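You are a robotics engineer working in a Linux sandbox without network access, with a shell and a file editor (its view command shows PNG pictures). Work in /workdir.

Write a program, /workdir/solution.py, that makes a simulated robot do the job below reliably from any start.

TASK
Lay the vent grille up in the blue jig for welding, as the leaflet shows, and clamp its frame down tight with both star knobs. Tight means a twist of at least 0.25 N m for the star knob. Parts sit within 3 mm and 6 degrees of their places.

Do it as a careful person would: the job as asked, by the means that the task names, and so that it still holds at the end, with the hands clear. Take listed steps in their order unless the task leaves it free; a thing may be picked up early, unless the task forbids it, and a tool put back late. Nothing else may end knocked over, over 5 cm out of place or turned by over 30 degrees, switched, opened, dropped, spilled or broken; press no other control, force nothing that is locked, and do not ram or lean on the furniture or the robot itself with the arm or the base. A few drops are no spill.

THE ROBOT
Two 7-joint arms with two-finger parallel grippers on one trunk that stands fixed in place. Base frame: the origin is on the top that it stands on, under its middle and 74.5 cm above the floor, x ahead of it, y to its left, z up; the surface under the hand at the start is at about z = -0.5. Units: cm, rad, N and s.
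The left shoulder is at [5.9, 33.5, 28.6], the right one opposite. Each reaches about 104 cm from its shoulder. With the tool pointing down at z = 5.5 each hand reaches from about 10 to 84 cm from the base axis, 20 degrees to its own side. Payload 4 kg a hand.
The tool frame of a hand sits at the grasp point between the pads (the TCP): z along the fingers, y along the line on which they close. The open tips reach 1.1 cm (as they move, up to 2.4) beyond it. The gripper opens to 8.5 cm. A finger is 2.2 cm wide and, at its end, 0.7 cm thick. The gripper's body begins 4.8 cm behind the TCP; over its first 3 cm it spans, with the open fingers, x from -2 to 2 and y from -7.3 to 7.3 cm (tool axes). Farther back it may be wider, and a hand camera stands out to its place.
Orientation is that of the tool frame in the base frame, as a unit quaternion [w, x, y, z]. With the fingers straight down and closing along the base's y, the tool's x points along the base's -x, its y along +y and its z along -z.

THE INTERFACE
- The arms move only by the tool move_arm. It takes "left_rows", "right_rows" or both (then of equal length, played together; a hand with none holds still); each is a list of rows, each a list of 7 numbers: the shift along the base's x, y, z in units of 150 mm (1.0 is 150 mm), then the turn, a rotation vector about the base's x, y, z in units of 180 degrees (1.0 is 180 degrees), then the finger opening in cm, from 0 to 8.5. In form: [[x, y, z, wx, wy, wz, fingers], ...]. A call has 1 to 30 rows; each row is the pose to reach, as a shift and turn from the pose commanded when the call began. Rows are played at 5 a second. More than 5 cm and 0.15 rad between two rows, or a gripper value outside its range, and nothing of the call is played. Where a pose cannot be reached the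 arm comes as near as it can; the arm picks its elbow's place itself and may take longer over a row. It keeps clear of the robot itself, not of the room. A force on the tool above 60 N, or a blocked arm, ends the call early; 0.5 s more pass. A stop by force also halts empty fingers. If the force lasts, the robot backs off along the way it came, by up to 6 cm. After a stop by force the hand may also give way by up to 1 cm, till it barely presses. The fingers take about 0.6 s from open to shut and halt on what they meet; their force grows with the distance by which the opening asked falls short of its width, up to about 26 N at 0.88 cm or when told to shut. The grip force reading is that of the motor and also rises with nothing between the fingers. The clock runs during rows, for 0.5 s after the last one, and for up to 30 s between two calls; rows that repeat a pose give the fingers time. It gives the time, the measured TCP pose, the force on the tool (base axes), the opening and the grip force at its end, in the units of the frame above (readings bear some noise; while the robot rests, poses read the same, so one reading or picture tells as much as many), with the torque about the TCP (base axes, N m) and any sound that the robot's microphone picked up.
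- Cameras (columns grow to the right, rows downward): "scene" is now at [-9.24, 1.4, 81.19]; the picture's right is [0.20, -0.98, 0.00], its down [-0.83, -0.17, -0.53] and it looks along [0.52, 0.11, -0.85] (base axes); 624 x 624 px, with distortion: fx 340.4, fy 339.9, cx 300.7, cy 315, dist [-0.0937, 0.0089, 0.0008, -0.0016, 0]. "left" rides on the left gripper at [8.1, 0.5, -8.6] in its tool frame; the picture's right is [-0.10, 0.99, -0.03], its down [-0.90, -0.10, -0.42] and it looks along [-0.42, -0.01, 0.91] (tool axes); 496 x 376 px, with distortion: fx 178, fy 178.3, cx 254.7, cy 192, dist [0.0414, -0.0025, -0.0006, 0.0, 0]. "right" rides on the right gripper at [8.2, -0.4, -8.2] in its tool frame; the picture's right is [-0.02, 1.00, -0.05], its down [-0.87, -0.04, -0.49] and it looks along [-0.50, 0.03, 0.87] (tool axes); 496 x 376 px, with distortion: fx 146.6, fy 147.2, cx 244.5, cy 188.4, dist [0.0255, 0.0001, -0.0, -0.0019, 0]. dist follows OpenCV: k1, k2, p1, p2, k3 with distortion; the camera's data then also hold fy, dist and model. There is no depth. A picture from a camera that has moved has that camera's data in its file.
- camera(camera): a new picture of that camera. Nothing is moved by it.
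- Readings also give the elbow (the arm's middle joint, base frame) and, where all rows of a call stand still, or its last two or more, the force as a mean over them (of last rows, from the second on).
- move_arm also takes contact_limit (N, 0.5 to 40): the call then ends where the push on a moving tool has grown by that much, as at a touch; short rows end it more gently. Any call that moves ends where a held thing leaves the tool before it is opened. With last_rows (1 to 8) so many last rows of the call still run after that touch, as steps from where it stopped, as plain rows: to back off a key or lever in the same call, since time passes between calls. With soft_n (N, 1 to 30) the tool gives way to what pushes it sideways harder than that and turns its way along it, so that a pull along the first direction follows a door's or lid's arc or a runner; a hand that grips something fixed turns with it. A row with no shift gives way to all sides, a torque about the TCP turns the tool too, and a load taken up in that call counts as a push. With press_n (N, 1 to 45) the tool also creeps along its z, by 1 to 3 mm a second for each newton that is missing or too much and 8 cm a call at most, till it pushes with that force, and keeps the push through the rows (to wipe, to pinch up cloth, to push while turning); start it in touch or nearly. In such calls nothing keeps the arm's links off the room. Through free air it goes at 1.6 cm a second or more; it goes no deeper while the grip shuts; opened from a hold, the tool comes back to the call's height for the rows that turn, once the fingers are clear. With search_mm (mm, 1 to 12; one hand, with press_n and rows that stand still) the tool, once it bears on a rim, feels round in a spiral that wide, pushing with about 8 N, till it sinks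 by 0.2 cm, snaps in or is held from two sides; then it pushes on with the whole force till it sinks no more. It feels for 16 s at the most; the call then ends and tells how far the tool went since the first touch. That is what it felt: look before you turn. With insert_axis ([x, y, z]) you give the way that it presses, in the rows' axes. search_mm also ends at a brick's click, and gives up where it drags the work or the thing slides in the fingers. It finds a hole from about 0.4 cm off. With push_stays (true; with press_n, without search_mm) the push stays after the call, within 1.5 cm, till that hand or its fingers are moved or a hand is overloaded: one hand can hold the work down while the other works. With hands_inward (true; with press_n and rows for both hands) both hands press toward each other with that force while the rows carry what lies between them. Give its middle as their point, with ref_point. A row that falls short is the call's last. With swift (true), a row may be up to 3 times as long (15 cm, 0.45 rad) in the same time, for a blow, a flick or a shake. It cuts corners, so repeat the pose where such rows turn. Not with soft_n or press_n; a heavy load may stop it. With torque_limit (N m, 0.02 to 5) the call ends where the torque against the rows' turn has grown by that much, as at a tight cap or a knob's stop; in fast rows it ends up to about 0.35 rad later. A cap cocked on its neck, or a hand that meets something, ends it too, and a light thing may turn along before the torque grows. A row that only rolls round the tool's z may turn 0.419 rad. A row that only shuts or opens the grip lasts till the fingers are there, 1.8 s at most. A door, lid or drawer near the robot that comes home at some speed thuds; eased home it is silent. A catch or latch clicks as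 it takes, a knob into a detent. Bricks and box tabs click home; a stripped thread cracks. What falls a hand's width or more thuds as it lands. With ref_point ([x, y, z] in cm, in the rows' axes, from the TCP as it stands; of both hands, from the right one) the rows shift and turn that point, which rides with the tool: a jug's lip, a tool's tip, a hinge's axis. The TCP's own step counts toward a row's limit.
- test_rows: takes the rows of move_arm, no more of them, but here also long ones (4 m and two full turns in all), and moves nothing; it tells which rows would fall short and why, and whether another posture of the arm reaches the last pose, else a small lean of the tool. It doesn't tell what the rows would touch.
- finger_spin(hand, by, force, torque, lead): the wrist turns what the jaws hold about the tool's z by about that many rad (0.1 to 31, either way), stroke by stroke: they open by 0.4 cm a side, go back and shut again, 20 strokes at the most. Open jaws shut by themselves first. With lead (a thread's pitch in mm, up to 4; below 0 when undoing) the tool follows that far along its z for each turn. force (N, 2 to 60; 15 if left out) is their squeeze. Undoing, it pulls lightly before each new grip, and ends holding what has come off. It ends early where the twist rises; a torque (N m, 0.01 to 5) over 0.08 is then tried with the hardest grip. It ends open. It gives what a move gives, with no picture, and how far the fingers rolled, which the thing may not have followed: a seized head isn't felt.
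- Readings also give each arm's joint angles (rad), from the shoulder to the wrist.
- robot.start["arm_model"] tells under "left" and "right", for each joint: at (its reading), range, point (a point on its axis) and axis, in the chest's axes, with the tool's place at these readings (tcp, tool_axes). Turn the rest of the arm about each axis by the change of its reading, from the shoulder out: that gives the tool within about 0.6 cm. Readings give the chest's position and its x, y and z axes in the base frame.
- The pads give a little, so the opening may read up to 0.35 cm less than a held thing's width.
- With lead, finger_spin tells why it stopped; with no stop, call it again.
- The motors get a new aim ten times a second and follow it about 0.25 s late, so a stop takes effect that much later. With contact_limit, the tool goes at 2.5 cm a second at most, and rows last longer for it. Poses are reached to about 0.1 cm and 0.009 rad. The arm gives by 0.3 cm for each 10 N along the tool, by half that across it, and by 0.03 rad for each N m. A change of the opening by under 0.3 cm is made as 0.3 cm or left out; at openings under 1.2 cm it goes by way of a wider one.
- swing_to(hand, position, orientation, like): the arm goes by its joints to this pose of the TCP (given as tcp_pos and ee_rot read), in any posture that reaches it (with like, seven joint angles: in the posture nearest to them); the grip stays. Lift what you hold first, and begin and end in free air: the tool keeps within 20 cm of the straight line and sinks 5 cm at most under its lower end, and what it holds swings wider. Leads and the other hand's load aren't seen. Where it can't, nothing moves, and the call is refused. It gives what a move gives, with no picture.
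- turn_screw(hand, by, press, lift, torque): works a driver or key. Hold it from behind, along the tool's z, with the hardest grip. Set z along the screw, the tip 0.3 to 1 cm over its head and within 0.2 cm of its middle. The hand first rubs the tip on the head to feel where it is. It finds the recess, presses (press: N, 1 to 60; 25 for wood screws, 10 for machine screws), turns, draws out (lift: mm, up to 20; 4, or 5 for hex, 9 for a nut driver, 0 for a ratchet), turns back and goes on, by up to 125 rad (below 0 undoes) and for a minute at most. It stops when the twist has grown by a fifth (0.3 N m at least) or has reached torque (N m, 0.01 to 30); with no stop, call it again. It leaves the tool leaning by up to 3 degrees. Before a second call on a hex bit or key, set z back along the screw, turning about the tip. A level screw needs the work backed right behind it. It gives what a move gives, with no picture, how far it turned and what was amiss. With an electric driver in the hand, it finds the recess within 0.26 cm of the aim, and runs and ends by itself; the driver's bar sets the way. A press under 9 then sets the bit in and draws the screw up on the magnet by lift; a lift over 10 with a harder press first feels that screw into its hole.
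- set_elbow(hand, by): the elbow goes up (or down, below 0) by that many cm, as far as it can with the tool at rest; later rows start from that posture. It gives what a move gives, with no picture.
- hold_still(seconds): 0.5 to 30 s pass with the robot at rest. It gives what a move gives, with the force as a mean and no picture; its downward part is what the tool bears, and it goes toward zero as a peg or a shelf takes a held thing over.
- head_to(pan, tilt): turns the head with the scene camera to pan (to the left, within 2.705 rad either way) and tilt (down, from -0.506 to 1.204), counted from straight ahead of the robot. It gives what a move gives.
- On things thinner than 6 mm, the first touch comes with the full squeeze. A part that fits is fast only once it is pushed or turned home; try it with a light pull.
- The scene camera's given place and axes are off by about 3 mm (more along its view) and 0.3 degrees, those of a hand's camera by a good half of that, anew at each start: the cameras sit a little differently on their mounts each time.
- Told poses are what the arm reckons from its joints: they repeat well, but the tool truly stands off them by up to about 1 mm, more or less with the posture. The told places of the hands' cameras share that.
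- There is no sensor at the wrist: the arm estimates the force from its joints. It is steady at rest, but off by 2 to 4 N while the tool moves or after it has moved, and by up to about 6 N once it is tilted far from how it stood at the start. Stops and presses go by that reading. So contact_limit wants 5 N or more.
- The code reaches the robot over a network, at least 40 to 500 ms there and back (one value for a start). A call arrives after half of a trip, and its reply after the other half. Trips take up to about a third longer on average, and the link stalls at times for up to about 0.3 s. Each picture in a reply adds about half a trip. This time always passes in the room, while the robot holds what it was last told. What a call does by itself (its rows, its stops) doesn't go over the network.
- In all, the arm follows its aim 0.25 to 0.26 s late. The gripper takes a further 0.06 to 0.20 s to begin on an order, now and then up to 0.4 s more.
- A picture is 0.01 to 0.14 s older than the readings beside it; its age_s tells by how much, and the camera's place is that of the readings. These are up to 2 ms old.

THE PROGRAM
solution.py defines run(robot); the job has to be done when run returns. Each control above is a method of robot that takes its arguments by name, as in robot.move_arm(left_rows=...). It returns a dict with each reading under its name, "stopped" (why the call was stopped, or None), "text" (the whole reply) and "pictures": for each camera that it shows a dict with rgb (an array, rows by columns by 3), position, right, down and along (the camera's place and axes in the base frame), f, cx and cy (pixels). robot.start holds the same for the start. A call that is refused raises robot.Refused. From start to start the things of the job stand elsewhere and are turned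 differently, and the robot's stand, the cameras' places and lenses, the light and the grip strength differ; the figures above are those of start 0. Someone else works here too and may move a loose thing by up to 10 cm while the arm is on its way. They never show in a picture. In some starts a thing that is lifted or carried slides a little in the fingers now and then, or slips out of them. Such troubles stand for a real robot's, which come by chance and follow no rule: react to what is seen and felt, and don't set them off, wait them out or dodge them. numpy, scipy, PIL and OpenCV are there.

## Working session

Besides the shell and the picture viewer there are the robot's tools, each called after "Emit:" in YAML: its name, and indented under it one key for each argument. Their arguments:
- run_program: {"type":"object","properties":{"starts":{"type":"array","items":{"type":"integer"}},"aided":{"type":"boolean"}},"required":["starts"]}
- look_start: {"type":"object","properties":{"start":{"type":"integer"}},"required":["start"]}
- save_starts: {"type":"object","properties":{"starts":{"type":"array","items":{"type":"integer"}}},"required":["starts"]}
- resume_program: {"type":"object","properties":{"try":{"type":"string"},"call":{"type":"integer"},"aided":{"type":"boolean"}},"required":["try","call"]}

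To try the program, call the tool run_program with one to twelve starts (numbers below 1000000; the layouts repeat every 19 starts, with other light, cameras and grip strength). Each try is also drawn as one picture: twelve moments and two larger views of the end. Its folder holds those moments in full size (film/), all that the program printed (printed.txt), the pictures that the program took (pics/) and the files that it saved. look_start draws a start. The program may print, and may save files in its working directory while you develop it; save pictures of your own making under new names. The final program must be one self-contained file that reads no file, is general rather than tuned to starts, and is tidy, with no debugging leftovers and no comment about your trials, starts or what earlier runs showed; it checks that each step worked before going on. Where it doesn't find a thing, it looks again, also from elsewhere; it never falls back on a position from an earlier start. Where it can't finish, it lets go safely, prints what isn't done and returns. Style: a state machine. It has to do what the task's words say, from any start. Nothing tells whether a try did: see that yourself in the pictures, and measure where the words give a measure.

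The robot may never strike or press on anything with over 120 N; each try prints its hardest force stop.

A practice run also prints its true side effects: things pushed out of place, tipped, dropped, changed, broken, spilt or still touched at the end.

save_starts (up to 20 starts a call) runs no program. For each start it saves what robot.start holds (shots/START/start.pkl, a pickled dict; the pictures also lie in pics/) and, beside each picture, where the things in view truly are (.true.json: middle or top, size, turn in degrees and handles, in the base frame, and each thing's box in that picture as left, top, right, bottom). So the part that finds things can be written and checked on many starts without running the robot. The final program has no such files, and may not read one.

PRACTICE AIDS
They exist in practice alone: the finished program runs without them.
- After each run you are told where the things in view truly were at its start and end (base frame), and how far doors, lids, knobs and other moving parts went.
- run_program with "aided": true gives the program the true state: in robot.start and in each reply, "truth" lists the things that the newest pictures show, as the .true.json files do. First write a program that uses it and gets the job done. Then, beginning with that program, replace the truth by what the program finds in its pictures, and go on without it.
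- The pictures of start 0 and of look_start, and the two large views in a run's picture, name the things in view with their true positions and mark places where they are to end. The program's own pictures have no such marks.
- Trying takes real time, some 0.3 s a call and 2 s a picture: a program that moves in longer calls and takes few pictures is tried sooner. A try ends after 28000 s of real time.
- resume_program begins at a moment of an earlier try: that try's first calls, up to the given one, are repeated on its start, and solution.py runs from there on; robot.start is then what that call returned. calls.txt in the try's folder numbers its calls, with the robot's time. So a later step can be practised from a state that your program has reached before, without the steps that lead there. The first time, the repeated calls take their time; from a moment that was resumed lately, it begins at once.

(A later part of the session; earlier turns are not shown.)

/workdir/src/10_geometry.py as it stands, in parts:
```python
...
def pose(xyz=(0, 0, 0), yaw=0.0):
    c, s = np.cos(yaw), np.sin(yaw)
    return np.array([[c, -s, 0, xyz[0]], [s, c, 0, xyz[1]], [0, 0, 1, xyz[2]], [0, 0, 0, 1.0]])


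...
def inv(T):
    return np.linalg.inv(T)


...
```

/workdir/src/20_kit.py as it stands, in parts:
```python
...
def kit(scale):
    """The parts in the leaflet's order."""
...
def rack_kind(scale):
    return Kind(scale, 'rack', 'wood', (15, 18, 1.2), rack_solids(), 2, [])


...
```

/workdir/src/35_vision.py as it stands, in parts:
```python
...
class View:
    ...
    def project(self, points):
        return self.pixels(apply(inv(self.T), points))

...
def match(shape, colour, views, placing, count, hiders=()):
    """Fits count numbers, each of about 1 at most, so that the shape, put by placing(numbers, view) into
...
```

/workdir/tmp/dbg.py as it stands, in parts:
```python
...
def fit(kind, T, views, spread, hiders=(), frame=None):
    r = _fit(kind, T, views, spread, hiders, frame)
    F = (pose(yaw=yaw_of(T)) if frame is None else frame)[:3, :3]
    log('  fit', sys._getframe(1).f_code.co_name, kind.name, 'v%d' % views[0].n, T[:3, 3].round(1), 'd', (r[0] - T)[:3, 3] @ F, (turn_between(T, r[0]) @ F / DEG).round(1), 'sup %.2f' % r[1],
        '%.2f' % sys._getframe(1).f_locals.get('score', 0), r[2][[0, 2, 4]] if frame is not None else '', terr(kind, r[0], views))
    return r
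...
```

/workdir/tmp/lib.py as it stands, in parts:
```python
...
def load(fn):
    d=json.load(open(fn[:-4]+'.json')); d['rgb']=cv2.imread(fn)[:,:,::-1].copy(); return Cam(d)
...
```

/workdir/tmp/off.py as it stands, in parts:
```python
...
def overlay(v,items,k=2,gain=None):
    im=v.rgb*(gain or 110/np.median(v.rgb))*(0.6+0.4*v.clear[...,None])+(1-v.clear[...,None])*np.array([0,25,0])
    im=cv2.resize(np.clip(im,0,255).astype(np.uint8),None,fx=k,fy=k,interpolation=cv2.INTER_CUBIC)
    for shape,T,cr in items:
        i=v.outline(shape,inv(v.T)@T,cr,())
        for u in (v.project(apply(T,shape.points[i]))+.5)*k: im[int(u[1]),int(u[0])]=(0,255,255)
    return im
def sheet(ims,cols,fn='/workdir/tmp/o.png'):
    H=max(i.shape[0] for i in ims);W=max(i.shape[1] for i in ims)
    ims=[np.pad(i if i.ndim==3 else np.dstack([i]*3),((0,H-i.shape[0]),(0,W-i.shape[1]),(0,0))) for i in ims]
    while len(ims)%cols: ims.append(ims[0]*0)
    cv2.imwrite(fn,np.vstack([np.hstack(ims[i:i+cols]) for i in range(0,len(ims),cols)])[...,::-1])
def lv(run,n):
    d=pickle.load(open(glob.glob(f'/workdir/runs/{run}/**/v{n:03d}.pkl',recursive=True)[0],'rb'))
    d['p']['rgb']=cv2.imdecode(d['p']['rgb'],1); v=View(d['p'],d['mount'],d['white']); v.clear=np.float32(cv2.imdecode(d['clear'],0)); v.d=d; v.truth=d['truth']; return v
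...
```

```bash
cd /workdir/runs && grep -E "CAL|SURVEY|discover|FINISH" 010_start1/log.txt | cut -c1-170; grep -E "has_slid|refit|play insert" 010_start1/log.txt | cut -c1-190; grep -B3 -A9 SCREW 010_start1/log.txt | grep spin | head -7
```

```text
  CAL left [34.978, 9.427, 0.89, -0.2, 0.971] [-0.    0.    0.17]
  CAL right [35.067, 9.431, 0.88, -0.2, 0.972] [-0.13  0.07 -0.17]
SURVEY t146 r110 c15 
  fit discover long tube v12 [40.4 63.5  0.9] d [0.09 0.12 0.  ] [0.  0.  0.1] sup 0.73 0.68  err [ 0.    0.04 -0.01] tilt 0/0
  fit discover long tube v12 [39.4 35.5  0.9] d [0.   0.03 0.  ] [0.  0.  0.8] sup 0.71 0.64  err [-0.07 -0.06 -0.01] tilt 0/0
  fit discover short tube v12 [30.4 48.9  0.9] d [0.04 0.03 0.  ] [ 0.   0.  -0.3] sup 0.97 0.77  err [ 0.08  0.05 -0.01] tilt 0/0
  fit discover short tube v12 [56.6 48.8  0.9] d [ 0.04 -0.03  0.  ] [0.  0.  0.1] sup 0.88 0.70  err [-0.04 -0.03 -0.01] tilt 0/0
  fit discover long bar v19 [ 19.6 -24.1   2.1] d [-0.14  0.11  0.  ] [ 0.   0.  -0.1] sup 0.77 0.56  err [-0.17  0.07  0.05] tilt 0/0
  fit discover long bar v19 [ 18.4 -27.4   2.1] d [0.09 0.06 0.  ] [ 0.   0.  -0.2] sup 0.81 0.45  err [0.01 0.06 0.05] tilt 0/0
  fit discover short bar v19 [ 21.  -20.8   2.1] d [0.18 0.   0.  ] [0.  0.  0.2] sup 0.97 0.78  err [-0.18  0.03  0.05] tilt 0/0
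  fit discover short bar v19 [ 21.9 -17.4   2.1] d [-0.15  0.    0.  ] [ 0.  0. -0.] sup 0.69 0.66  err [-0.2  -0.02  0.05] tilt 0/0
  fit discover short bar v19 [ 22.9 -14.1   2.1] d [-0.27  0.47  0.  ] [ 0.  0. -0.] sup 0.52 0.50  err [-0.26  0.48  0.05] tilt 0/0
  fit discover ring v12 [ 48.  -14.3   0.9] d [0.05 0.02 0.  ] [0.  0.  0.6] sup 0.87 0.52  err [ 0.06  0.04 -0.01] tilt 0/0
  fit discover ring v12 [52.2 -3.2  0.9] d [ 0.05 -0.06  0.  ] [0.  0.  0.6] sup 0.85 0.48  err [ 0.08 -0.08 -0.01] tilt 0/0
  fit discover ring v12 [69.9 35.6  0.9] d [0.01 0.01 0.  ] [ 0.   0.  -0.9] sup 0.86 0.46  err [ 0.09 -0.13 -0.01] tilt 0/0
  fit discover ring v12 [55.5 22.1  0.9] d [-0.01  0.    0.  ] [ 0.   0.  -0.6] sup 0.80 0.41  err [ 0.08 -0.03 -0.01] tilt 0/0
  fit discover clamp v12 [61.5 32.4  0.4] d [ 0.04 -0.    0.  ] [0.  0.  0.2] sup 0.81 0.60  err [ 0.04  0.01 -0.  ] tilt 0/0
  fit discover clamp v12 [52.7 15.6  0.4] d [-0.08  0.02  0.  ] [ 0.   0.  -0.5] sup 0.80 0.53  err [-0.03 -0.   -0.  ] tilt 0/0
  fit discover knob v12 [ 53.6 -24.8   1.1] d [-0.01 -0.    0.  ] [ 0.   0.  -0.2] sup 0.90 0.58  err [-0.08  0.    0.03] tilt 0/0
  fit discover knob v12 [ 38.6 -20.6   1.1] d [-0.02  0.01  0.  ] [ 0.   0.  -1.5] sup 0.91 0.55  err [14.49 -5.56  0.03] tilt 0/0
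  fit discover ring v79 [52.4  3.6  0.9] d [0.05 0.01 0.04] [ 2.6 -2.5 -1.8] sup 0.84 0.48  err [-0.08  0.05  0.06] tilt 1/0
FINISH t1466 r1161 c53 
  fit has_slid long tube v25 [44.8  7.4  8.1] d [-0.09  0.    0.06] [ 0.  -0.9  0. ] sup 0.91 0.00 [0.04 0.05 0.01] err [ 0.04 -0.02 -0.13] tilt 1/0
  refit (array([0.01, 0.02]), np.float32(0.7833424), array([0.01, 0.01]))
  play insert [-0.02 -0.03  0.05] F [-2. -0. -1.] M [ 0.15 -0.05  0.01] op 1.92 
  fit has_slid long tube v31 [25.1 11.4  8.2] d [0.01 0.04 0.22] [-0.1 -0.2  0.1] sup 0.97 0.00 [0.05 0.09 0.01] err [ 0.02 -0.02 -0.11] tilt 0/0
  refit (array([ 0.  , -0.02]), np.float32(0.84640324), array([0.01, 0.01]))
  play insert [ 0.01 -0.01  0.16] F [-1. -2.  4.] M [ 0.2  -0.02 -0.03] op 1.92 
  fit has_slid short tube v37 [37.6 22.3  7.6] d [0.07 0.02 0.18] [ 0.  -1.4  0. ] sup 0.98 0.00 [0.04 0.02 0.01] err [ 0.13 -0.01 -0.14] tilt 1/0
  refit (array([-0.04,  0.05]), np.float32(0.5799258), array([0.01, 0.01]))
  play insert [ 0.04 -0.01  0.09] F [-2. -1.  2.] M [ 0.27  0.   -0.07] op 1.92 
  fit has_slid short tube v43 [32.3 -3.5  7.7] d [0.1  0.01 0.28] [ 0.  -1.6  0.1] sup 0.97 0.00 [0.05 0.03 0.01] err [-0.14 -0.02 -0.32] tilt 2/0
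  refit (array([-0.01, -0.03]), np.float32(0.6647786), array([0.01, 0.01]))
  play insert [-0.02  0.03  0.07] F [-2. -1.  1.] M [ 0.22 -0.23 -0.1 ] op 1.92 
  fit has_slid long bar v49 [38.   8.8  8. ] d [-0.08  0.03  0.11] [ 0.2 -0.3  0.2] sup 0.87 0.00 [0.02 0.03 0.  ] err [-0.03 -0.03  0.01] tilt 1/0
  refit (array([-0.03,  0.01]), np.float32(0.5751448), array([0.01, 0.01]))
  play insert [-0.   -0.03  0.13] F [-2. -2.  1.] M [ 0.31 -0.08 -0.11] op 0.48 
  fit has_slid long bar v55 [32. 10.  8.] d [ 0.03 -0.01  0.  ] [ 0.2 -0.2  0.2] sup 0.89 0.00 [0.02 0.03 0.  ] err [ 0.1  -0.01 -0.02] tilt 0/0
  refit (array([-0.01, -0.  ]), np.float32(0.49362168), array([0.01, 0.01]))
  play insert [-0.01 -0.03  0.1 ] F [-1. -1.  0.] M [0.04 0.   0.07] op 0.48 
  fit has_slid short bar v61 [35.   9.4  7.7] d [ 0.23 -0.03  0.18] [ 0.2 -0.1  0.2] sup 0.99 0.00 [0.03 0.11 0.01] err [ 0.   -0.04 -0.08] tilt 0/0
  refit (array([0.03, 0.01]), np.float32(0.46260947), array([0.01, 0.01]))
  play insert [-0.13  0.01  0.11] F [-6. -1.  4.] M [ 0.44 -0.19 -0.05] op 0.48 
  fit has_slid short bar v67 [36.2 15.6  7.7] d [-0.22  0.01  0.06] [0.2 0.3 0.1] sup 0.86 0.00 [0.02 0.11 0.01] err [ 0.01 -0.01 -0.01] tilt 0/0
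  refit (array([ 0.  , -0.02]), np.float32(0.5305797), array([0.01, 0.01]))
  play insert [ 0.12 -0.06  0.1 ] F [-0. -3.  1.] M [ 0.26 -0.41  0.08] op 0.48 
  fit has_slid short bar v73 [33.8  3.4  7.7] d [-0.16  0.    0.15] [0.2 0.4 0.1] sup 0.98 0.00 [0.02 0.11 0.01] err [ 0.    0.01 -0.08] tilt 1/0
  refit (array([ 0.02, -0.01]), np.float32(0.5168318), array([0.01, 0.01]))
  play insert [ 0.07 -0.01  0.17] F [ 0. -2.  3.] M [ 0.4  -0.15 -0.07] op 0.48 
  fit has_slid ring v85 [43.  17.3  7.1] d [ 0.    0.02 -0.03] [-0.1 -1.  -0. ] sup 0.83 0.00 [0.01 0.02 0.  ] err [ 0.02 -0.05 -0.01] tilt 1/0
  refit (array([-0.  , -0.03]), np.float32(0.45527518), array([0.01, 0.01]))
  play insert [ 0.03 -0.04  0.06] F [ 0. -2.  1.] M [0.41 0.03 0.01] op 5.45 
  fit has_slid ring v91 [39.2 -1.   7. ] d [-0.09  0.01  0.  ] [-0.3 -0.8 -0. ] sup 0.78 0.00 [0.02 0.02 0.  ] err [-0.04 -0.01  0.01] tilt 1/0
  refit (array([ 0.05, -0.01]), np.float32(0.55769765), array([0.01, 0.01]))
  play insert [ 0.02 -0.01  0.03] F [-2. -1.  1.] M [ 0.17 -0.11  0.1 ] op 5.45 
  fit has_slid ring v97 [30.9 19.8  7. ] d [-0.06 -0.02 -0.03] [ 0.1 -0.5 -0. ] sup 0.85 0.00 [0.01 0.02 0.  ] err [ 0.09 -0.07  0.01] tilt 0/0
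  refit (array([-0.04,  0.02]), np.float32(0.46720454), array([0.01, 0.01]))
  play insert [ 0.03 -0.04  0.08] F [-1. -1.  1.] M [ 0.08 -0.14  0.11] op 5.45 
  fit has_slid ring v103 [27.1  1.5  7. ] d [ 0.02 -0.01  0.06] [-0.3  0.1  0. ] sup 0.83 0.00 [0.02 0.02 0.  ] err [0.02 0.03 0.04] tilt 0/0
  refit (array([-0.01, -0.  ]), np.float32(0.5005548), array([0.01, 0.01]))
  play insert [ 0.02 -0.03  0.03] F [-0. -2.  0.] M [0.34 0.1  0.03] op 5.47 
  fit has_slid clamp v109 [38.2 25.2  6.6] d [-0.02  0.04  0.19] [-0.  -4.7  0.1] sup 0.90 0.00 [0.02 0.04 0.01] err [-0.02  0.02  0.03] tilt 5/4
  fit has_slid clamp v111 [38.2 25.2  6.6] d [ 0.04  0.02 -0.06] [0.  3.2 0. ] sup 0.94 0.00 [0.02 0.04 0.01] err [-0.05 -0.    0.09] tilt 3/1
  refit (array([-0.  ,  0.01]), np.float32(0.543667), array([0.01, 0.01]))
  play insert [ 0.04 -0.04  0.14] F [-2. -2.  2.] M [ 0.49 -0.13  0.16] op 2.33 
  fit has_slid clamp v117 [31.7 -6.3  6.6] d [-0.08 -0.03  0.13] [-0.   3.7  0. ] sup 0.97 0.00 [0.03 0.05 0.01] err [-0.01 -0.03  0.1 ] tilt 4/0
  refit (array([ 0.02, -0.03]), np.float32(0.5855278), array([0.01, 0.01]))
  play insert [ 0.03 -0.06  0.38] F [-0. -2.  4.] M [0.41 0.26 0.1 ] op 2.33 
  fit has_slid knob v123 [38.3 25.2  7.2] d [-0.17  0.04  0.24] [-0.   3.4  0. ] sup 0.76 0.00 [0.03 0.03 0.01] err [27.18 44.45  5.82] tilt 4/0
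  fit has_slid knob v125 [38.3 25.2  7.2] d [ 0.07 -0.02 -0.06] [-0.1  0.4  0. ] sup 0.81 0.00 [0.02 0.03 0.01] err [27.3  44.54  6.13] tilt 0/0
  refit (array([ 0.  , -0.04]), np.float32(0.48111728), array([0.01, 0.01]))
  play insert [-0.07 -0.07 -0.05] F [-4. -1. -0.] M [-0.14 -0.14  0.  ] op 3.48 
  fit has_slid knob v131 [31.9 -6.3  8.8] d [0.03 0.02 0.11] [0.1 3.5 0. ] sup 0.81 0.00 [0.03 0.04 0.01] err [ 0.02 -0.   -0.08] tilt 3/0
  refit (array([ 0.03, -0.01]), np.float32(0.456066), array([0.01, 0.01]))
  play insert [-0.05 -0.06  0.06] F [-4. -2.  1.] M [ 0.09 -0.41  0.1 ] op 3.48 
  spin [38.13 25.15  7.59] [ 1.08  1.12  0.08  0.71 -0.08  1.37 -0.9 ] [-2.3 -2.8  0.8] [0.39, -0.12, -0.04] ['fingers rolled: 6.999', 'strokes: 4']
  spin [38.15 25.13  7.4 ] [ 1.11  1.13  0.18  0.7  -0.18  1.38 -1.58] [-1.6  2.   0.6] [-0.28, -0.18, 0.16] ['fingers rolled: 6.999', 'strokes: 4']
  spin [38.14 25.22  7.22] [ 1.14  1.14  0.29  0.71 -0.29  1.38 -2.26] [-1.5 -0.1 -0.1] [0.16, -0.02, 0.08] ['fingers rolled: 6.999', 'strokes: 3']
  spin [38.25 25.23  7.16] [ 1.01  1.15 -0.14  0.68  0.11  1.39  0.01] [-2.   1.3 -0.8] [-0.19, -0.31, -0.06] ['fingers rolled: 6.999', 'strokes: 4']
  spin [38.28 25.19  6.96] [ 1.05  1.15 -0.01  0.68 -0.    1.39 -0.66] [-1.7  0.8 -0.9] [-0.08, -0.23, 0.09] ['fingers rolled: 6.999', 'strokes: 4']
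  spin [38.29 25.22  6.9 ] [ 1.    1.16 -0.17  0.67  0.13  1.4   0.14] [-2.5 -1.6  1.2] [0.19, -0.18, 0.21] ['fingers rolled: 2.932', 'strokes: 4', 'stopped: the twist at the wrist rose to the torque asked for']
  spin [31.84 -6.42  7.69] [ 0.89  0.51  0.13  2.08 -0.13  0.56 -0.54] [-1.5 -0.2 -0.4] [0.01, -0.1, 0.02] ['fingers rolled: 6.999', 'strokes: 4']
```

```bash
cd /workdir/runs && grep -E "bar|TROUBLE|SEARCH|SURVEY|PUT|HAND" 010_start8/log.txt | cut -c1-170 | head -42
```

```text
SURVEY t165 r121 c16 
  fit discover long bar v19 [ 17.8 -39.5   1.6] d [-0.04  0.03  0.  ] [ 0.   0.  -0.2] sup 0.77 0.65  err [-4.36  3.48  0.  ] tilt 0/0
  fit discover long bar v19 [ 21.  -44.    1.6] d [0.09 0.06 0.  ] [0.  0.  0.1] sup 0.78 0.58  err [ 0.02 -0.02  0.  ] tilt 0/0
  fit discover short bar v19 [ 22.8 -37.1   1.6] d [-0.08  0.02  0.  ] [ 0.   0.  -0.2] sup 0.67 0.68  err [-0.12  0.01  0.  ] tilt 0/0
  fit discover short bar v19 [ 23.6 -33.7   1.6] d [-0.38  0.51  0.  ] [ 0.  0. -0.] sup 0.49 0.56  err [-0.44  0.5   0.  ] tilt 0/0
  fit discover short bar v19 [ 17.1 -46.6   1.6] d [-0.12 -0.04  0.  ] [ 0.   0.  -0.1] sup 0.72 0.46  err [3.11 7.05 0.  ] tilt 0/0
  fit still_there long bar v46 [ 17.7 -39.5   1.6] d [ 0.03 -0.01  0.  ] [ 0.  0. -0.] sup 0.83 0.00  err [-4.33  3.47  0.  ] tilt 0/0
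PICK t530 r379 c33 long bar right w0.49 op2.49 rough0 at [ 5.38  0.   -0.12] z[-0.17  0.   -0.98]
  fit still_there long bar v47 [ 17.8 -39.5   1.6] d [0.19 0.05 0.  ] [ 0.   0.  -0.1] sup 0.83 0.00  err [-4.14  3.51  0.  ] tilt 0/0
  fit still_there long bar v48 [ 17.8 -39.5   1.6] d [0.06 0.02 0.  ] [ 0.   0.  -0.1] sup 0.87 0.00  err [-4.27  3.48  0.  ] tilt 0/0
  fit has_slid long bar v49 [35.6 -7.3  7.5] d [ 0.55 -0.02 -0.97] [ 0.1 -5.6  0.3] sup 0.55 0.00 [0.02 0.05 0.  ] err [39.52 -6.54  6.8 ] tilt 6/0
PUT_DOWN t561 r402 c34 
SEARCH t581 r416 c34 
  fit discover long bar v51 [40.3 20.5  0.5] d [ 0.26  0.07 -0.06] [ 1.2 -0.8 -0. ] sup 0.56 0.43  err [19.57 64.48 -1.17] tilt 164/0
  fit still_there long bar v54 [ 21.1 -43.9   1.6] d [ 0.05 -0.01  0.  ] [ 0.   0.  -0.1] sup 0.89 0.00  err [ 0.07 -0.03  0.  ] tilt 0/0
PICK t642 r453 c38 long bar right w0.49 op2.49 rough0 at [-0.02  0.   -0.12] z[-0.17  0.   -0.98]
  fit still_there long bar v55 [ 21.2 -43.9   1.6] d [0.05 0.03 0.  ] [ 0.   0.  -0.1] sup 0.89 0.00  err [0.12 0.   0.  ] tilt 0/0
  fit still_there long bar v56 [ 21.2 -43.9   1.6] d [-0.07 -0.01  0.  ] [ 0.   0.  -0.1] sup 0.90 0.00  err [ 0.   -0.04  0.  ] tilt 0/0
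  fit has_slid long bar v57 [35.7 -7.3  7.5] d [-0.14 -0.02  0.1 ] [ 0.1 -1.1  0.2] sup 0.87 0.00 [0.02 0.03 0.  ] err [-0.09  0.01 -0.17] tilt 1/0
  fit still_there long bar v59 [35.7 -7.3  1.4] d [-0.02 -0.03  0.  ] [ 0.   0.  -0.4] sup 0.91 0.00  err [ 0.05 -0.03  0.01] tilt 0/0
  fit still_there long bar v60 [40.6 20.6  0.4] d [-0.06 -0.24  0.  ] [ 0. -0. -0.] sup 0.79 0.00  err [ 4.83 27.77 -0.97] tilt 180/0
PICK t705 r506 c40 long bar left w0.49 op2.49 rough0 at [ 1.45 -0.   -0.11] z[-0.64  0.   -0.77]
  fit still_there long bar v61 [40.5 20.4  0.4] d [ 0.05 -0.02  0.  ] [ 0.  -0.  -0.1] sup 0.89 0.00  err [ 4.83 27.76 -0.97] tilt 180/0
  fit still_there long bar v62 [40.5 20.4  0.4] d [ 0.05 -0.02  0.  ] [ 0.  -0.  -0.2] sup 0.62 0.00  err [ 4.79 27.77 -0.97] tilt 180/0
PUT_DOWN t729 r522 c40 
SEARCH t753 r548 c41 
  fit discover long bar v63 [37.6 14.   0.5] d [ 0.46  0.59 -0.18] [ 3.4 -0.7 -0. ] sup 0.75 0.46  err [  2.84 -20.76  -1.1 ] tilt 152/0
  fit still_there long bar v66 [37.  13.5  0.3] d [0.15 0.46 0.  ] [0.  0.  0.2] sup 0.55 0.00  err [  2.93 -20.31  -1.1 ] tilt 152/0
PICK t789 r573 c45 long bar left w1.13 op3.13 rough1 at [ 3.98 -0.13 -0.37] z[-0.17  0.14 -0.98]
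  fit still_there long bar v67 [36.8 13.1  0.3] d [-0.07 -0.01  0.  ] [-0. -0. -0.] sup 0.57 0.00  err [  2.87 -20.32  -1.1 ] tilt 152/0
  fit still_there long bar v68 [36.8 13.1  0.3] d [-0.08 -0.04  0.  ] [-0.  -0.  -0.2] sup 0.43 0.00  err [  2.93 -20.34  -1.1 ] tilt 152/0
  TROUBLE the fingers shut to 0.0 cm, which is not the long bar
SEARCH t814 r587 c45 
  fit discover long bar v69 [37.1 13.9  0.6] d [ 0.36 -0.43 -0.25] [-6.3 -0.6  0.3] sup 0.49 0.39  err [-2.51 20.74 -1.05] tilt 163/0
  fit still_there long bar v72 [37.3 13.4  0.4] d [ 0.19 -0.27  0.  ] [-0.  -0.   0.1] sup 0.58 0.00  err [-2.29 20.47 -1.05] tilt 163/0
PICK t856 r615 c50 long bar left w1.13 op3.13 rough1 at [ 2.7   0.14 -0.38] z[-0.    0.06 -1.  ]
  fit still_there long bar v73 [37.5 13.1  0.4] d [-0.03  0.11  0.  ] [0.  0.  0.7] sup 0.55 0.00  err [-2.05 20.61 -1.05] tilt 163/0
  fit still_there long bar v74 [37.5 13.1  0.4] d [ 0.01 -0.01  0.  ] [-0.  0. -0.] sup 0.47 0.00  err [-2.28 20.46 -1.05] tilt 163/0
  TROUBLE the fingers shut to 0.0 cm, which is not the long bar
SEARCH t876 r626 c50 
  fit discover long bar v75 [36.5 14.2  0.5] d [-0.19 -0.59 -0.07] [-1.6  0.1  0.2] sup 0.51 0.41  err [-3.66 20.76 -1.01] tilt 156/0
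  fit still_there long bar v78 [36.2 13.7  0.4] d [-0.32 -0.4   0.  ] [-0. -0.  0.] sup 0.52 0.00  err [-3.97 20.36 -1.01] tilt 156/0
```

```bash
cd /workdir/tmp; cat > v.py <<'E'
from off import *
# usage: v.py run n1,n2 [cols] [k] [crop]
ims=[]; k=float(sys.argv[4]) if len(sys.argv)>4 else 1; crop=int(sys.argv[5]) if len(sys.argv)>5 else 0
for n in eval(sys.argv[2]+','):
    run,n=(sys.argv[1],n) if isinstance(n,int) else (sys.argv[1]+'_start%d'%n[0],n[1])
    v=lv(run,n); S=v.d['scale']; KS={x.name:x for x in kit(S)+[rack_kind(S)]}; P=v.d['parts'] or []
    im=overlay(v,[(KS[a].shape,T,True) for a,T,seat,cur in P if cur or not crop],k)
    cur=[T for a,T,seat,c in P if c]
    if crop and cur:
        im=np.pad(im,((crop,crop),(crop,crop),(0,0))); c=np.int32(v.project(cur[0][:3,3]).clip(0,v.rgb.shape[1::-1])*k)+crop; im=im[c[1]-crop:c[1]+crop,c[0]-crop:c[0]+crop].copy()
    cv2.putText(im,str(n),(3,14),0,.5,(255,255,0)); ims.append(im)
sheet(ims,int(sys.argv[3]) if len(sys.argv)>3 else 3)
E
python3 v.py 010 "(8,19),(8,20),(8,21),(8,46),(1,58),(1,64)"; grep -E "still_there" ../runs/010_start1/log.txt | awk 'NR<=36' | cut -c19-140
```

```text
long tube v22 [39.4 35.5  0.9] d [-0.01 -0.02  0.  ] [ 0.   0.  -0.8] sup 1.00 0.00  err [-0.07 -0.08 -0.01] tilt 0/0
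long tube v23 [39.4 35.5  0.9] d [ 0.1 -0.   0. ] [ 0.  0. -0.] sup 0.99 0.00  err [ 0.03 -0.08 -0.01] tilt 0/0
long tube v24 [39.4 35.5  0.9] d [-0.    0.03  0.  ] [0. 0. 0.] sup 0.99 0.00  err [-0.07 -0.04 -0.01] tilt 0/0
long tube v27 [44.9  7.4  1.9] d [0.07 0.03 0.  ] [0.  0.  0.2] sup 0.95 0.00  err [ 0.01 -0.06  0.06] tilt 0/0
long tube v28 [40.3 63.5  0.9] d [-0.   -0.23  0.  ] [ 0.   0.  -0.2] sup 0.66 0.00  err [-0.   -0.19 -0.01] tilt 0/0
long tube v29 [40.4 63.7  0.9] d [-0.08  0.05  0.  ] [ 0.  0. -0.] sup 0.98 0.00  err [-0.08 -0.13 -0.01] tilt 0/0
long tube v30 [40.4 63.7  0.9] d [0.   0.08 0.  ] [ 0.  0. -0.] sup 0.93 0.00  err [-0.   -0.11 -0.01] tilt 0/0
long tube v33 [25.2 11.4  1.9] d [ 0.04 -0.02  0.  ] [0. 0. 0.] sup 0.95 0.00  err [ 0.08 -0.08  0.06] tilt 0/0
short tube v34 [30.4 49.   0.9] d [-0.02 -0.02  0.  ] [ 0.  0. -0.] sup 1.00 0.00  err [ 0.06  0.03 -0.01] tilt 0/0
short tube v35 [30.4 49.   0.9] d [-0.04 -0.01  0.  ] [0.  0.  0.1] sup 1.00 0.00  err [ 0.02  0.02 -0.01] tilt 0/0
short tube v36 [30.4 49.   0.9] d [-0.06 -0.02  0.  ] [0.  0.  0.3] sup 0.67 0.00  err [-0.01  0.01 -0.01] tilt 0/0
short tube v39 [37.6 22.3  1.9] d [-0.14  0.01  0.  ] [0.  0.  0.1] sup 0.67 0.00  err [-0.11  0.05  0.06] tilt 0/0
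short tube v40 [56.5 48.8  0.9] d [ 0.04 -0.    0.  ] [ 0.   0.  -0.3] sup 1.00 0.00  err [ 0.   -0.04 -0.01] tilt 0/0
short tube v41 [56.5 48.8  0.9] d [0.04 0.03 0.  ] [0. 0. 0.] sup 0.99 0.00  err [ 0.04 -0.01 -0.01] tilt 0/0
short tube v42 [56.5 48.8  0.9] d [0.06 0.05 0.  ] [ 0.  0. -0.] sup 0.86 0.00  err [ 0.07  0.01 -0.01] tilt 0/0
short tube v45 [32.4 -3.5  1.9] d [-0.03  0.02  0.  ] [ 0.  0. -0.] sup 0.79 0.00  err [ 0.08 -0.03  0.06] tilt 0/0
long bar v46 [ 19.5 -24.    2.1] d [ 0.06 -0.    0.  ] [0. 0. 0.] sup 0.91 0.00  err [-0.11  0.06  0.05] tilt 0/0
long bar v47 [ 19.5 -24.    2.1] d [ 0.14 -0.    0.  ] [0.  0.  0.1] sup 0.93 0.00  err [0.03 0.06 0.05] tilt 0/0
long bar v48 [ 19.5 -24.    2.1] d [ 0.15 -0.01  0.  ] [0. 0. 0.] sup 0.92 0.00  err [0.03 0.06 0.05] tilt 0/0
long bar v51 [38.1  8.8  1.9] d [0.14 0.05 0.  ] [ 0.   0.  -0.2] sup 0.97 0.00  err [ 0.07 -0.04  0.06] tilt 0/0
long bar v52 [ 18.5 -27.3   2.1] d [-0.01 -0.02  0.  ] [ 0.  0. -0.] sup 0.88 0.00  err [-0.    0.04  0.05] tilt 0/0
long bar v53 [ 18.5 -27.4   2.1] d [-0.05 -0.02  0.  ] [0. 0. 0.] sup 0.90 0.00  err [-0.05  0.03  0.05] tilt 0/0
long bar v54 [ 18.5 -27.4   2.1] d [-0.04 -0.04  0.  ] [0. 0. 0.] sup 0.87 0.00  err [-0.04 -0.    0.05] tilt 0/0
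long bar v57 [32.  10.   1.9] d [0.05 0.04 0.  ] [ 0.  0. -0.] sup 0.95 0.00  err [ 0.11 -0.03  0.06] tilt 0/0
short bar v58 [ 22.8 -13.6   2.1] d [ 0.45 -0.48  0.  ] [ 0.   0.  -0.1] sup 0.96 0.00  err [ 0.18 -0.    0.05] tilt 0/0
short bar v59 [ 23.1 -14.2   2.1] d [-0.01  0.01  0.  ] [0. 0. 0.] sup 0.97 0.00  err [0.17 0.01 0.05] tilt 0/0
short bar v60 [ 23.1 -14.2   2.1] d [-0.01 -0.    0.  ] [0. 0. 0.] sup 0.97 0.00  err [ 0.17 -0.    0.05] tilt 0/0
short bar v63 [35.   9.4  1.9] d [ 0.11 -0.    0.  ] [ 0.   0.  -0.3] sup 0.98 0.00  err [0.13 0.03 0.06] tilt 0/0
short bar v64 [ 22.  -17.4   2.1] d [0.   0.03 0.  ] [ 0.  0. -0.] sup 0.94 0.00  err [-0.2   0.01  0.05] tilt 0/0
short bar v65 [ 22.  -17.5   2.1] d [ 0.01 -0.02  0.  ] [ 0.   0.  -0.1] sup 0.92 0.00  err [-0.19 -0.01  0.05] tilt 0/0
short bar v66 [ 22.  -17.5   2.1] d [0.24 0.03 0.  ] [ 0.   0.  -0.1] sup 0.96 0.00  err [0.04 0.04 0.05] tilt 0/0
short bar v69 [36.3 15.5  1.9] d [ 0.08 -0.02  0.  ] [ 0.  0. -0.] sup 0.96 0.00  err [0.24 0.03 0.06] tilt 0/0
short bar v70 [ 20.9 -20.8   2.1] d [ 0.01 -0.04  0.  ] [ 0.   0.  -0.1] sup 0.53 0.00  err [-0.17 -0.    0.05] tilt 0/0
short bar v71 [ 20.9 -20.7   2.1] d [-0.06  0.02  0.  ] [ 0.   0.  -0.1] sup 0.91 0.00  err [-0.24  0.01  0.05] tilt 0/0
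short bar v72 [ 20.9 -20.7   2.1] d [0.35 0.02 0.  ] [ 0.   0.  -0.1] sup 0.91 0.00  err [0.18 0.02 0.05] tilt 0/0
short bar v75 [33.8  3.3  1.9] d [0.09 0.02 0.  ] [ 0.   0.  -0.2] sup 0.95 0.00  err [ 0.19 -0.02  0.06] tilt 0/0
```

View /workdir/tmp/o.png

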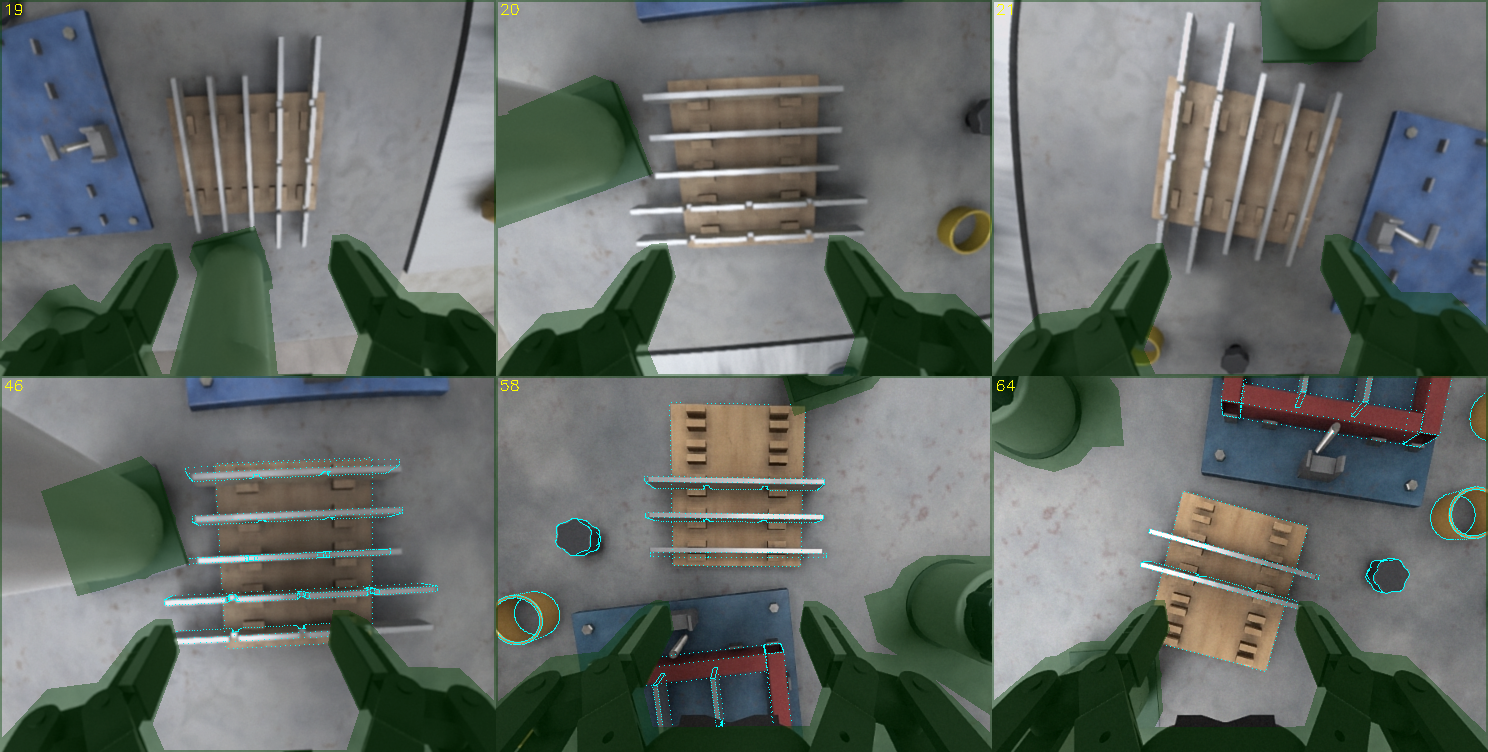

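```bash
cd /workdir/tmp; python3 - <<'E'
from off import *
import collections
c=collections.defaultdict(list)
for s in range(38):
    tr=json.load(open(f'/workdir/shots/{s}/pics/000_scene.true.json'))['things']; S=tr[0]['size'][0]/29.1
    for t in tr: c[t['name']].append(np.r_[np.array(t['size'])/S,S])
for k,v in c.items(): v=np.array(v); print(k,v.mean(0),v.std(0),np.polyfit(v[:,3],v[:,0]*v[:,3],1))
print(tr[0])
# length fit in inspection views
for run,ns in(('010_start1',(22,34,40,46,52,58,64,70)),('010_start14',(22,34,40,46,52,58,64,70))):
  for n in ns:
    v=lv(run,n); KS={x.name:x for x in kit(v.d['scale'])}; a,T,_,_=[p for p in v.d['parts'] if p[3]][0]; K=KS[a]
    T=fit(K,T,[v],(.3,.3,0,0,0,.03))[0]
    x,sup,d=match(K.shape,K.colour,[v],lambda x,w:inv(w.T)@T@pose((x[0]*.2,x[1]*.05,0))@np.diag([1+x[2]*.015,1,1,1]),3)
    print(run,n,a,'dx %.2f dL %.2f'%(x[0]*.2,x[2]*.015*2*K.half[0]),round(sup,2),d*(.2,.05,.03*K.half[0]))
E
python3 v.py 010 "(1,58),(1,70),(1,28),(8,51),(8,52),(8,60)" 3 2 240
```

```text
long frame tube [29.1    2.005  2.005  1.003] [0.    0.029 0.029 0.043] [29.1  0. ]
short frame tube [18.565  2.005  2.005  1.003] [0.037 0.029 0.029 0.043] [19.05  -0.486]
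long notched bar [24.911  0.5    2.005  1.003] [0.044 0.021 0.029 0.043] [25.267 -0.357]
clamp bar [7.002 2.399 1.008 1.003] [0.029 0.032 0.032 0.043] [6.967 0.035]
short notched bar [18.497  0.5    2.005  1.003] [0.032 0.021 0.029 0.043] [18.714 -0.218]
gilt ring [5.658 5.658 2.005 1.003] [0.028 0.028 0.029 0.043] [ 5.853 -0.195]
star knob [3.999 3.606 2.499 1.003] [0.033 0.028 0.032 0.043] [ 4.165 -0.166]
{'name': 'long frame tube', 'centre': [41.9, 37.3, 0.9], 'size': [29.9, 2.1, 2.1], 'yaw': -13.0, 'tilt': 0, 'foot_top_z': [-0.1, 1.9], 'box': [167, 274, 232, 362]}
010_start1 22 long tube dx 0.02 dL -0.11 1.0 [0.021 0.011 0.042]
010_start1 34 short tube dx -0.01 dL -0.09 1.0 [0.021 0.013 0.042]
010_start1 40 short tube dx 0.01 dL -0.10 1.0 [0.021 0.013 0.042]
010_start1 46 long bar dx 0.09 dL -0.37 0.9 [0.02  0.006 0.06 ]
010_start1 52 long bar dx 0.00 dL -0.16 0.88 [0.012 0.009 0.049]
010_start1 58 short bar dx 0.20 dL -0.39 1.0 [0.036 0.008 0.071]
010_start1 64 short bar dx 0.18 dL -0.36 1.0 [0.036 0.011 0.072]
010_start1 70 short bar dx -0.09 dL 0.27 0.5 [0.035 0.015 0.094]
010_start14 22 long tube dx -0.04 dL -0.13 1.0 [0.022 0.01  0.043]
010_start14 34 short tube dx -0.05 dL -0.13 1.0 [0.021 0.012 0.041]
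010_start14 40 short tube dx -0.01 dL -0.07 1.0 [0.021 0.012 0.041]
010_start14 46 long bar dx 0.01 dL -0.18 0.88 [0.018 0.006 0.066]
010_start14 52 long bar dx 0.02 dL -0.25 0.85 [0.012 0.008 0.048]
010_start14 58 short bar dx -0.10 dL -0.21 0.97 [0.046 0.008 0.091]
010_start14 64 short bar dx -0.09 dL -0.21 0.97 [0.039 0.008 0.077]
010_start14 70 short bar dx -0.19 dL -0.41 0.99 [0.032 0.008 0.063]
```

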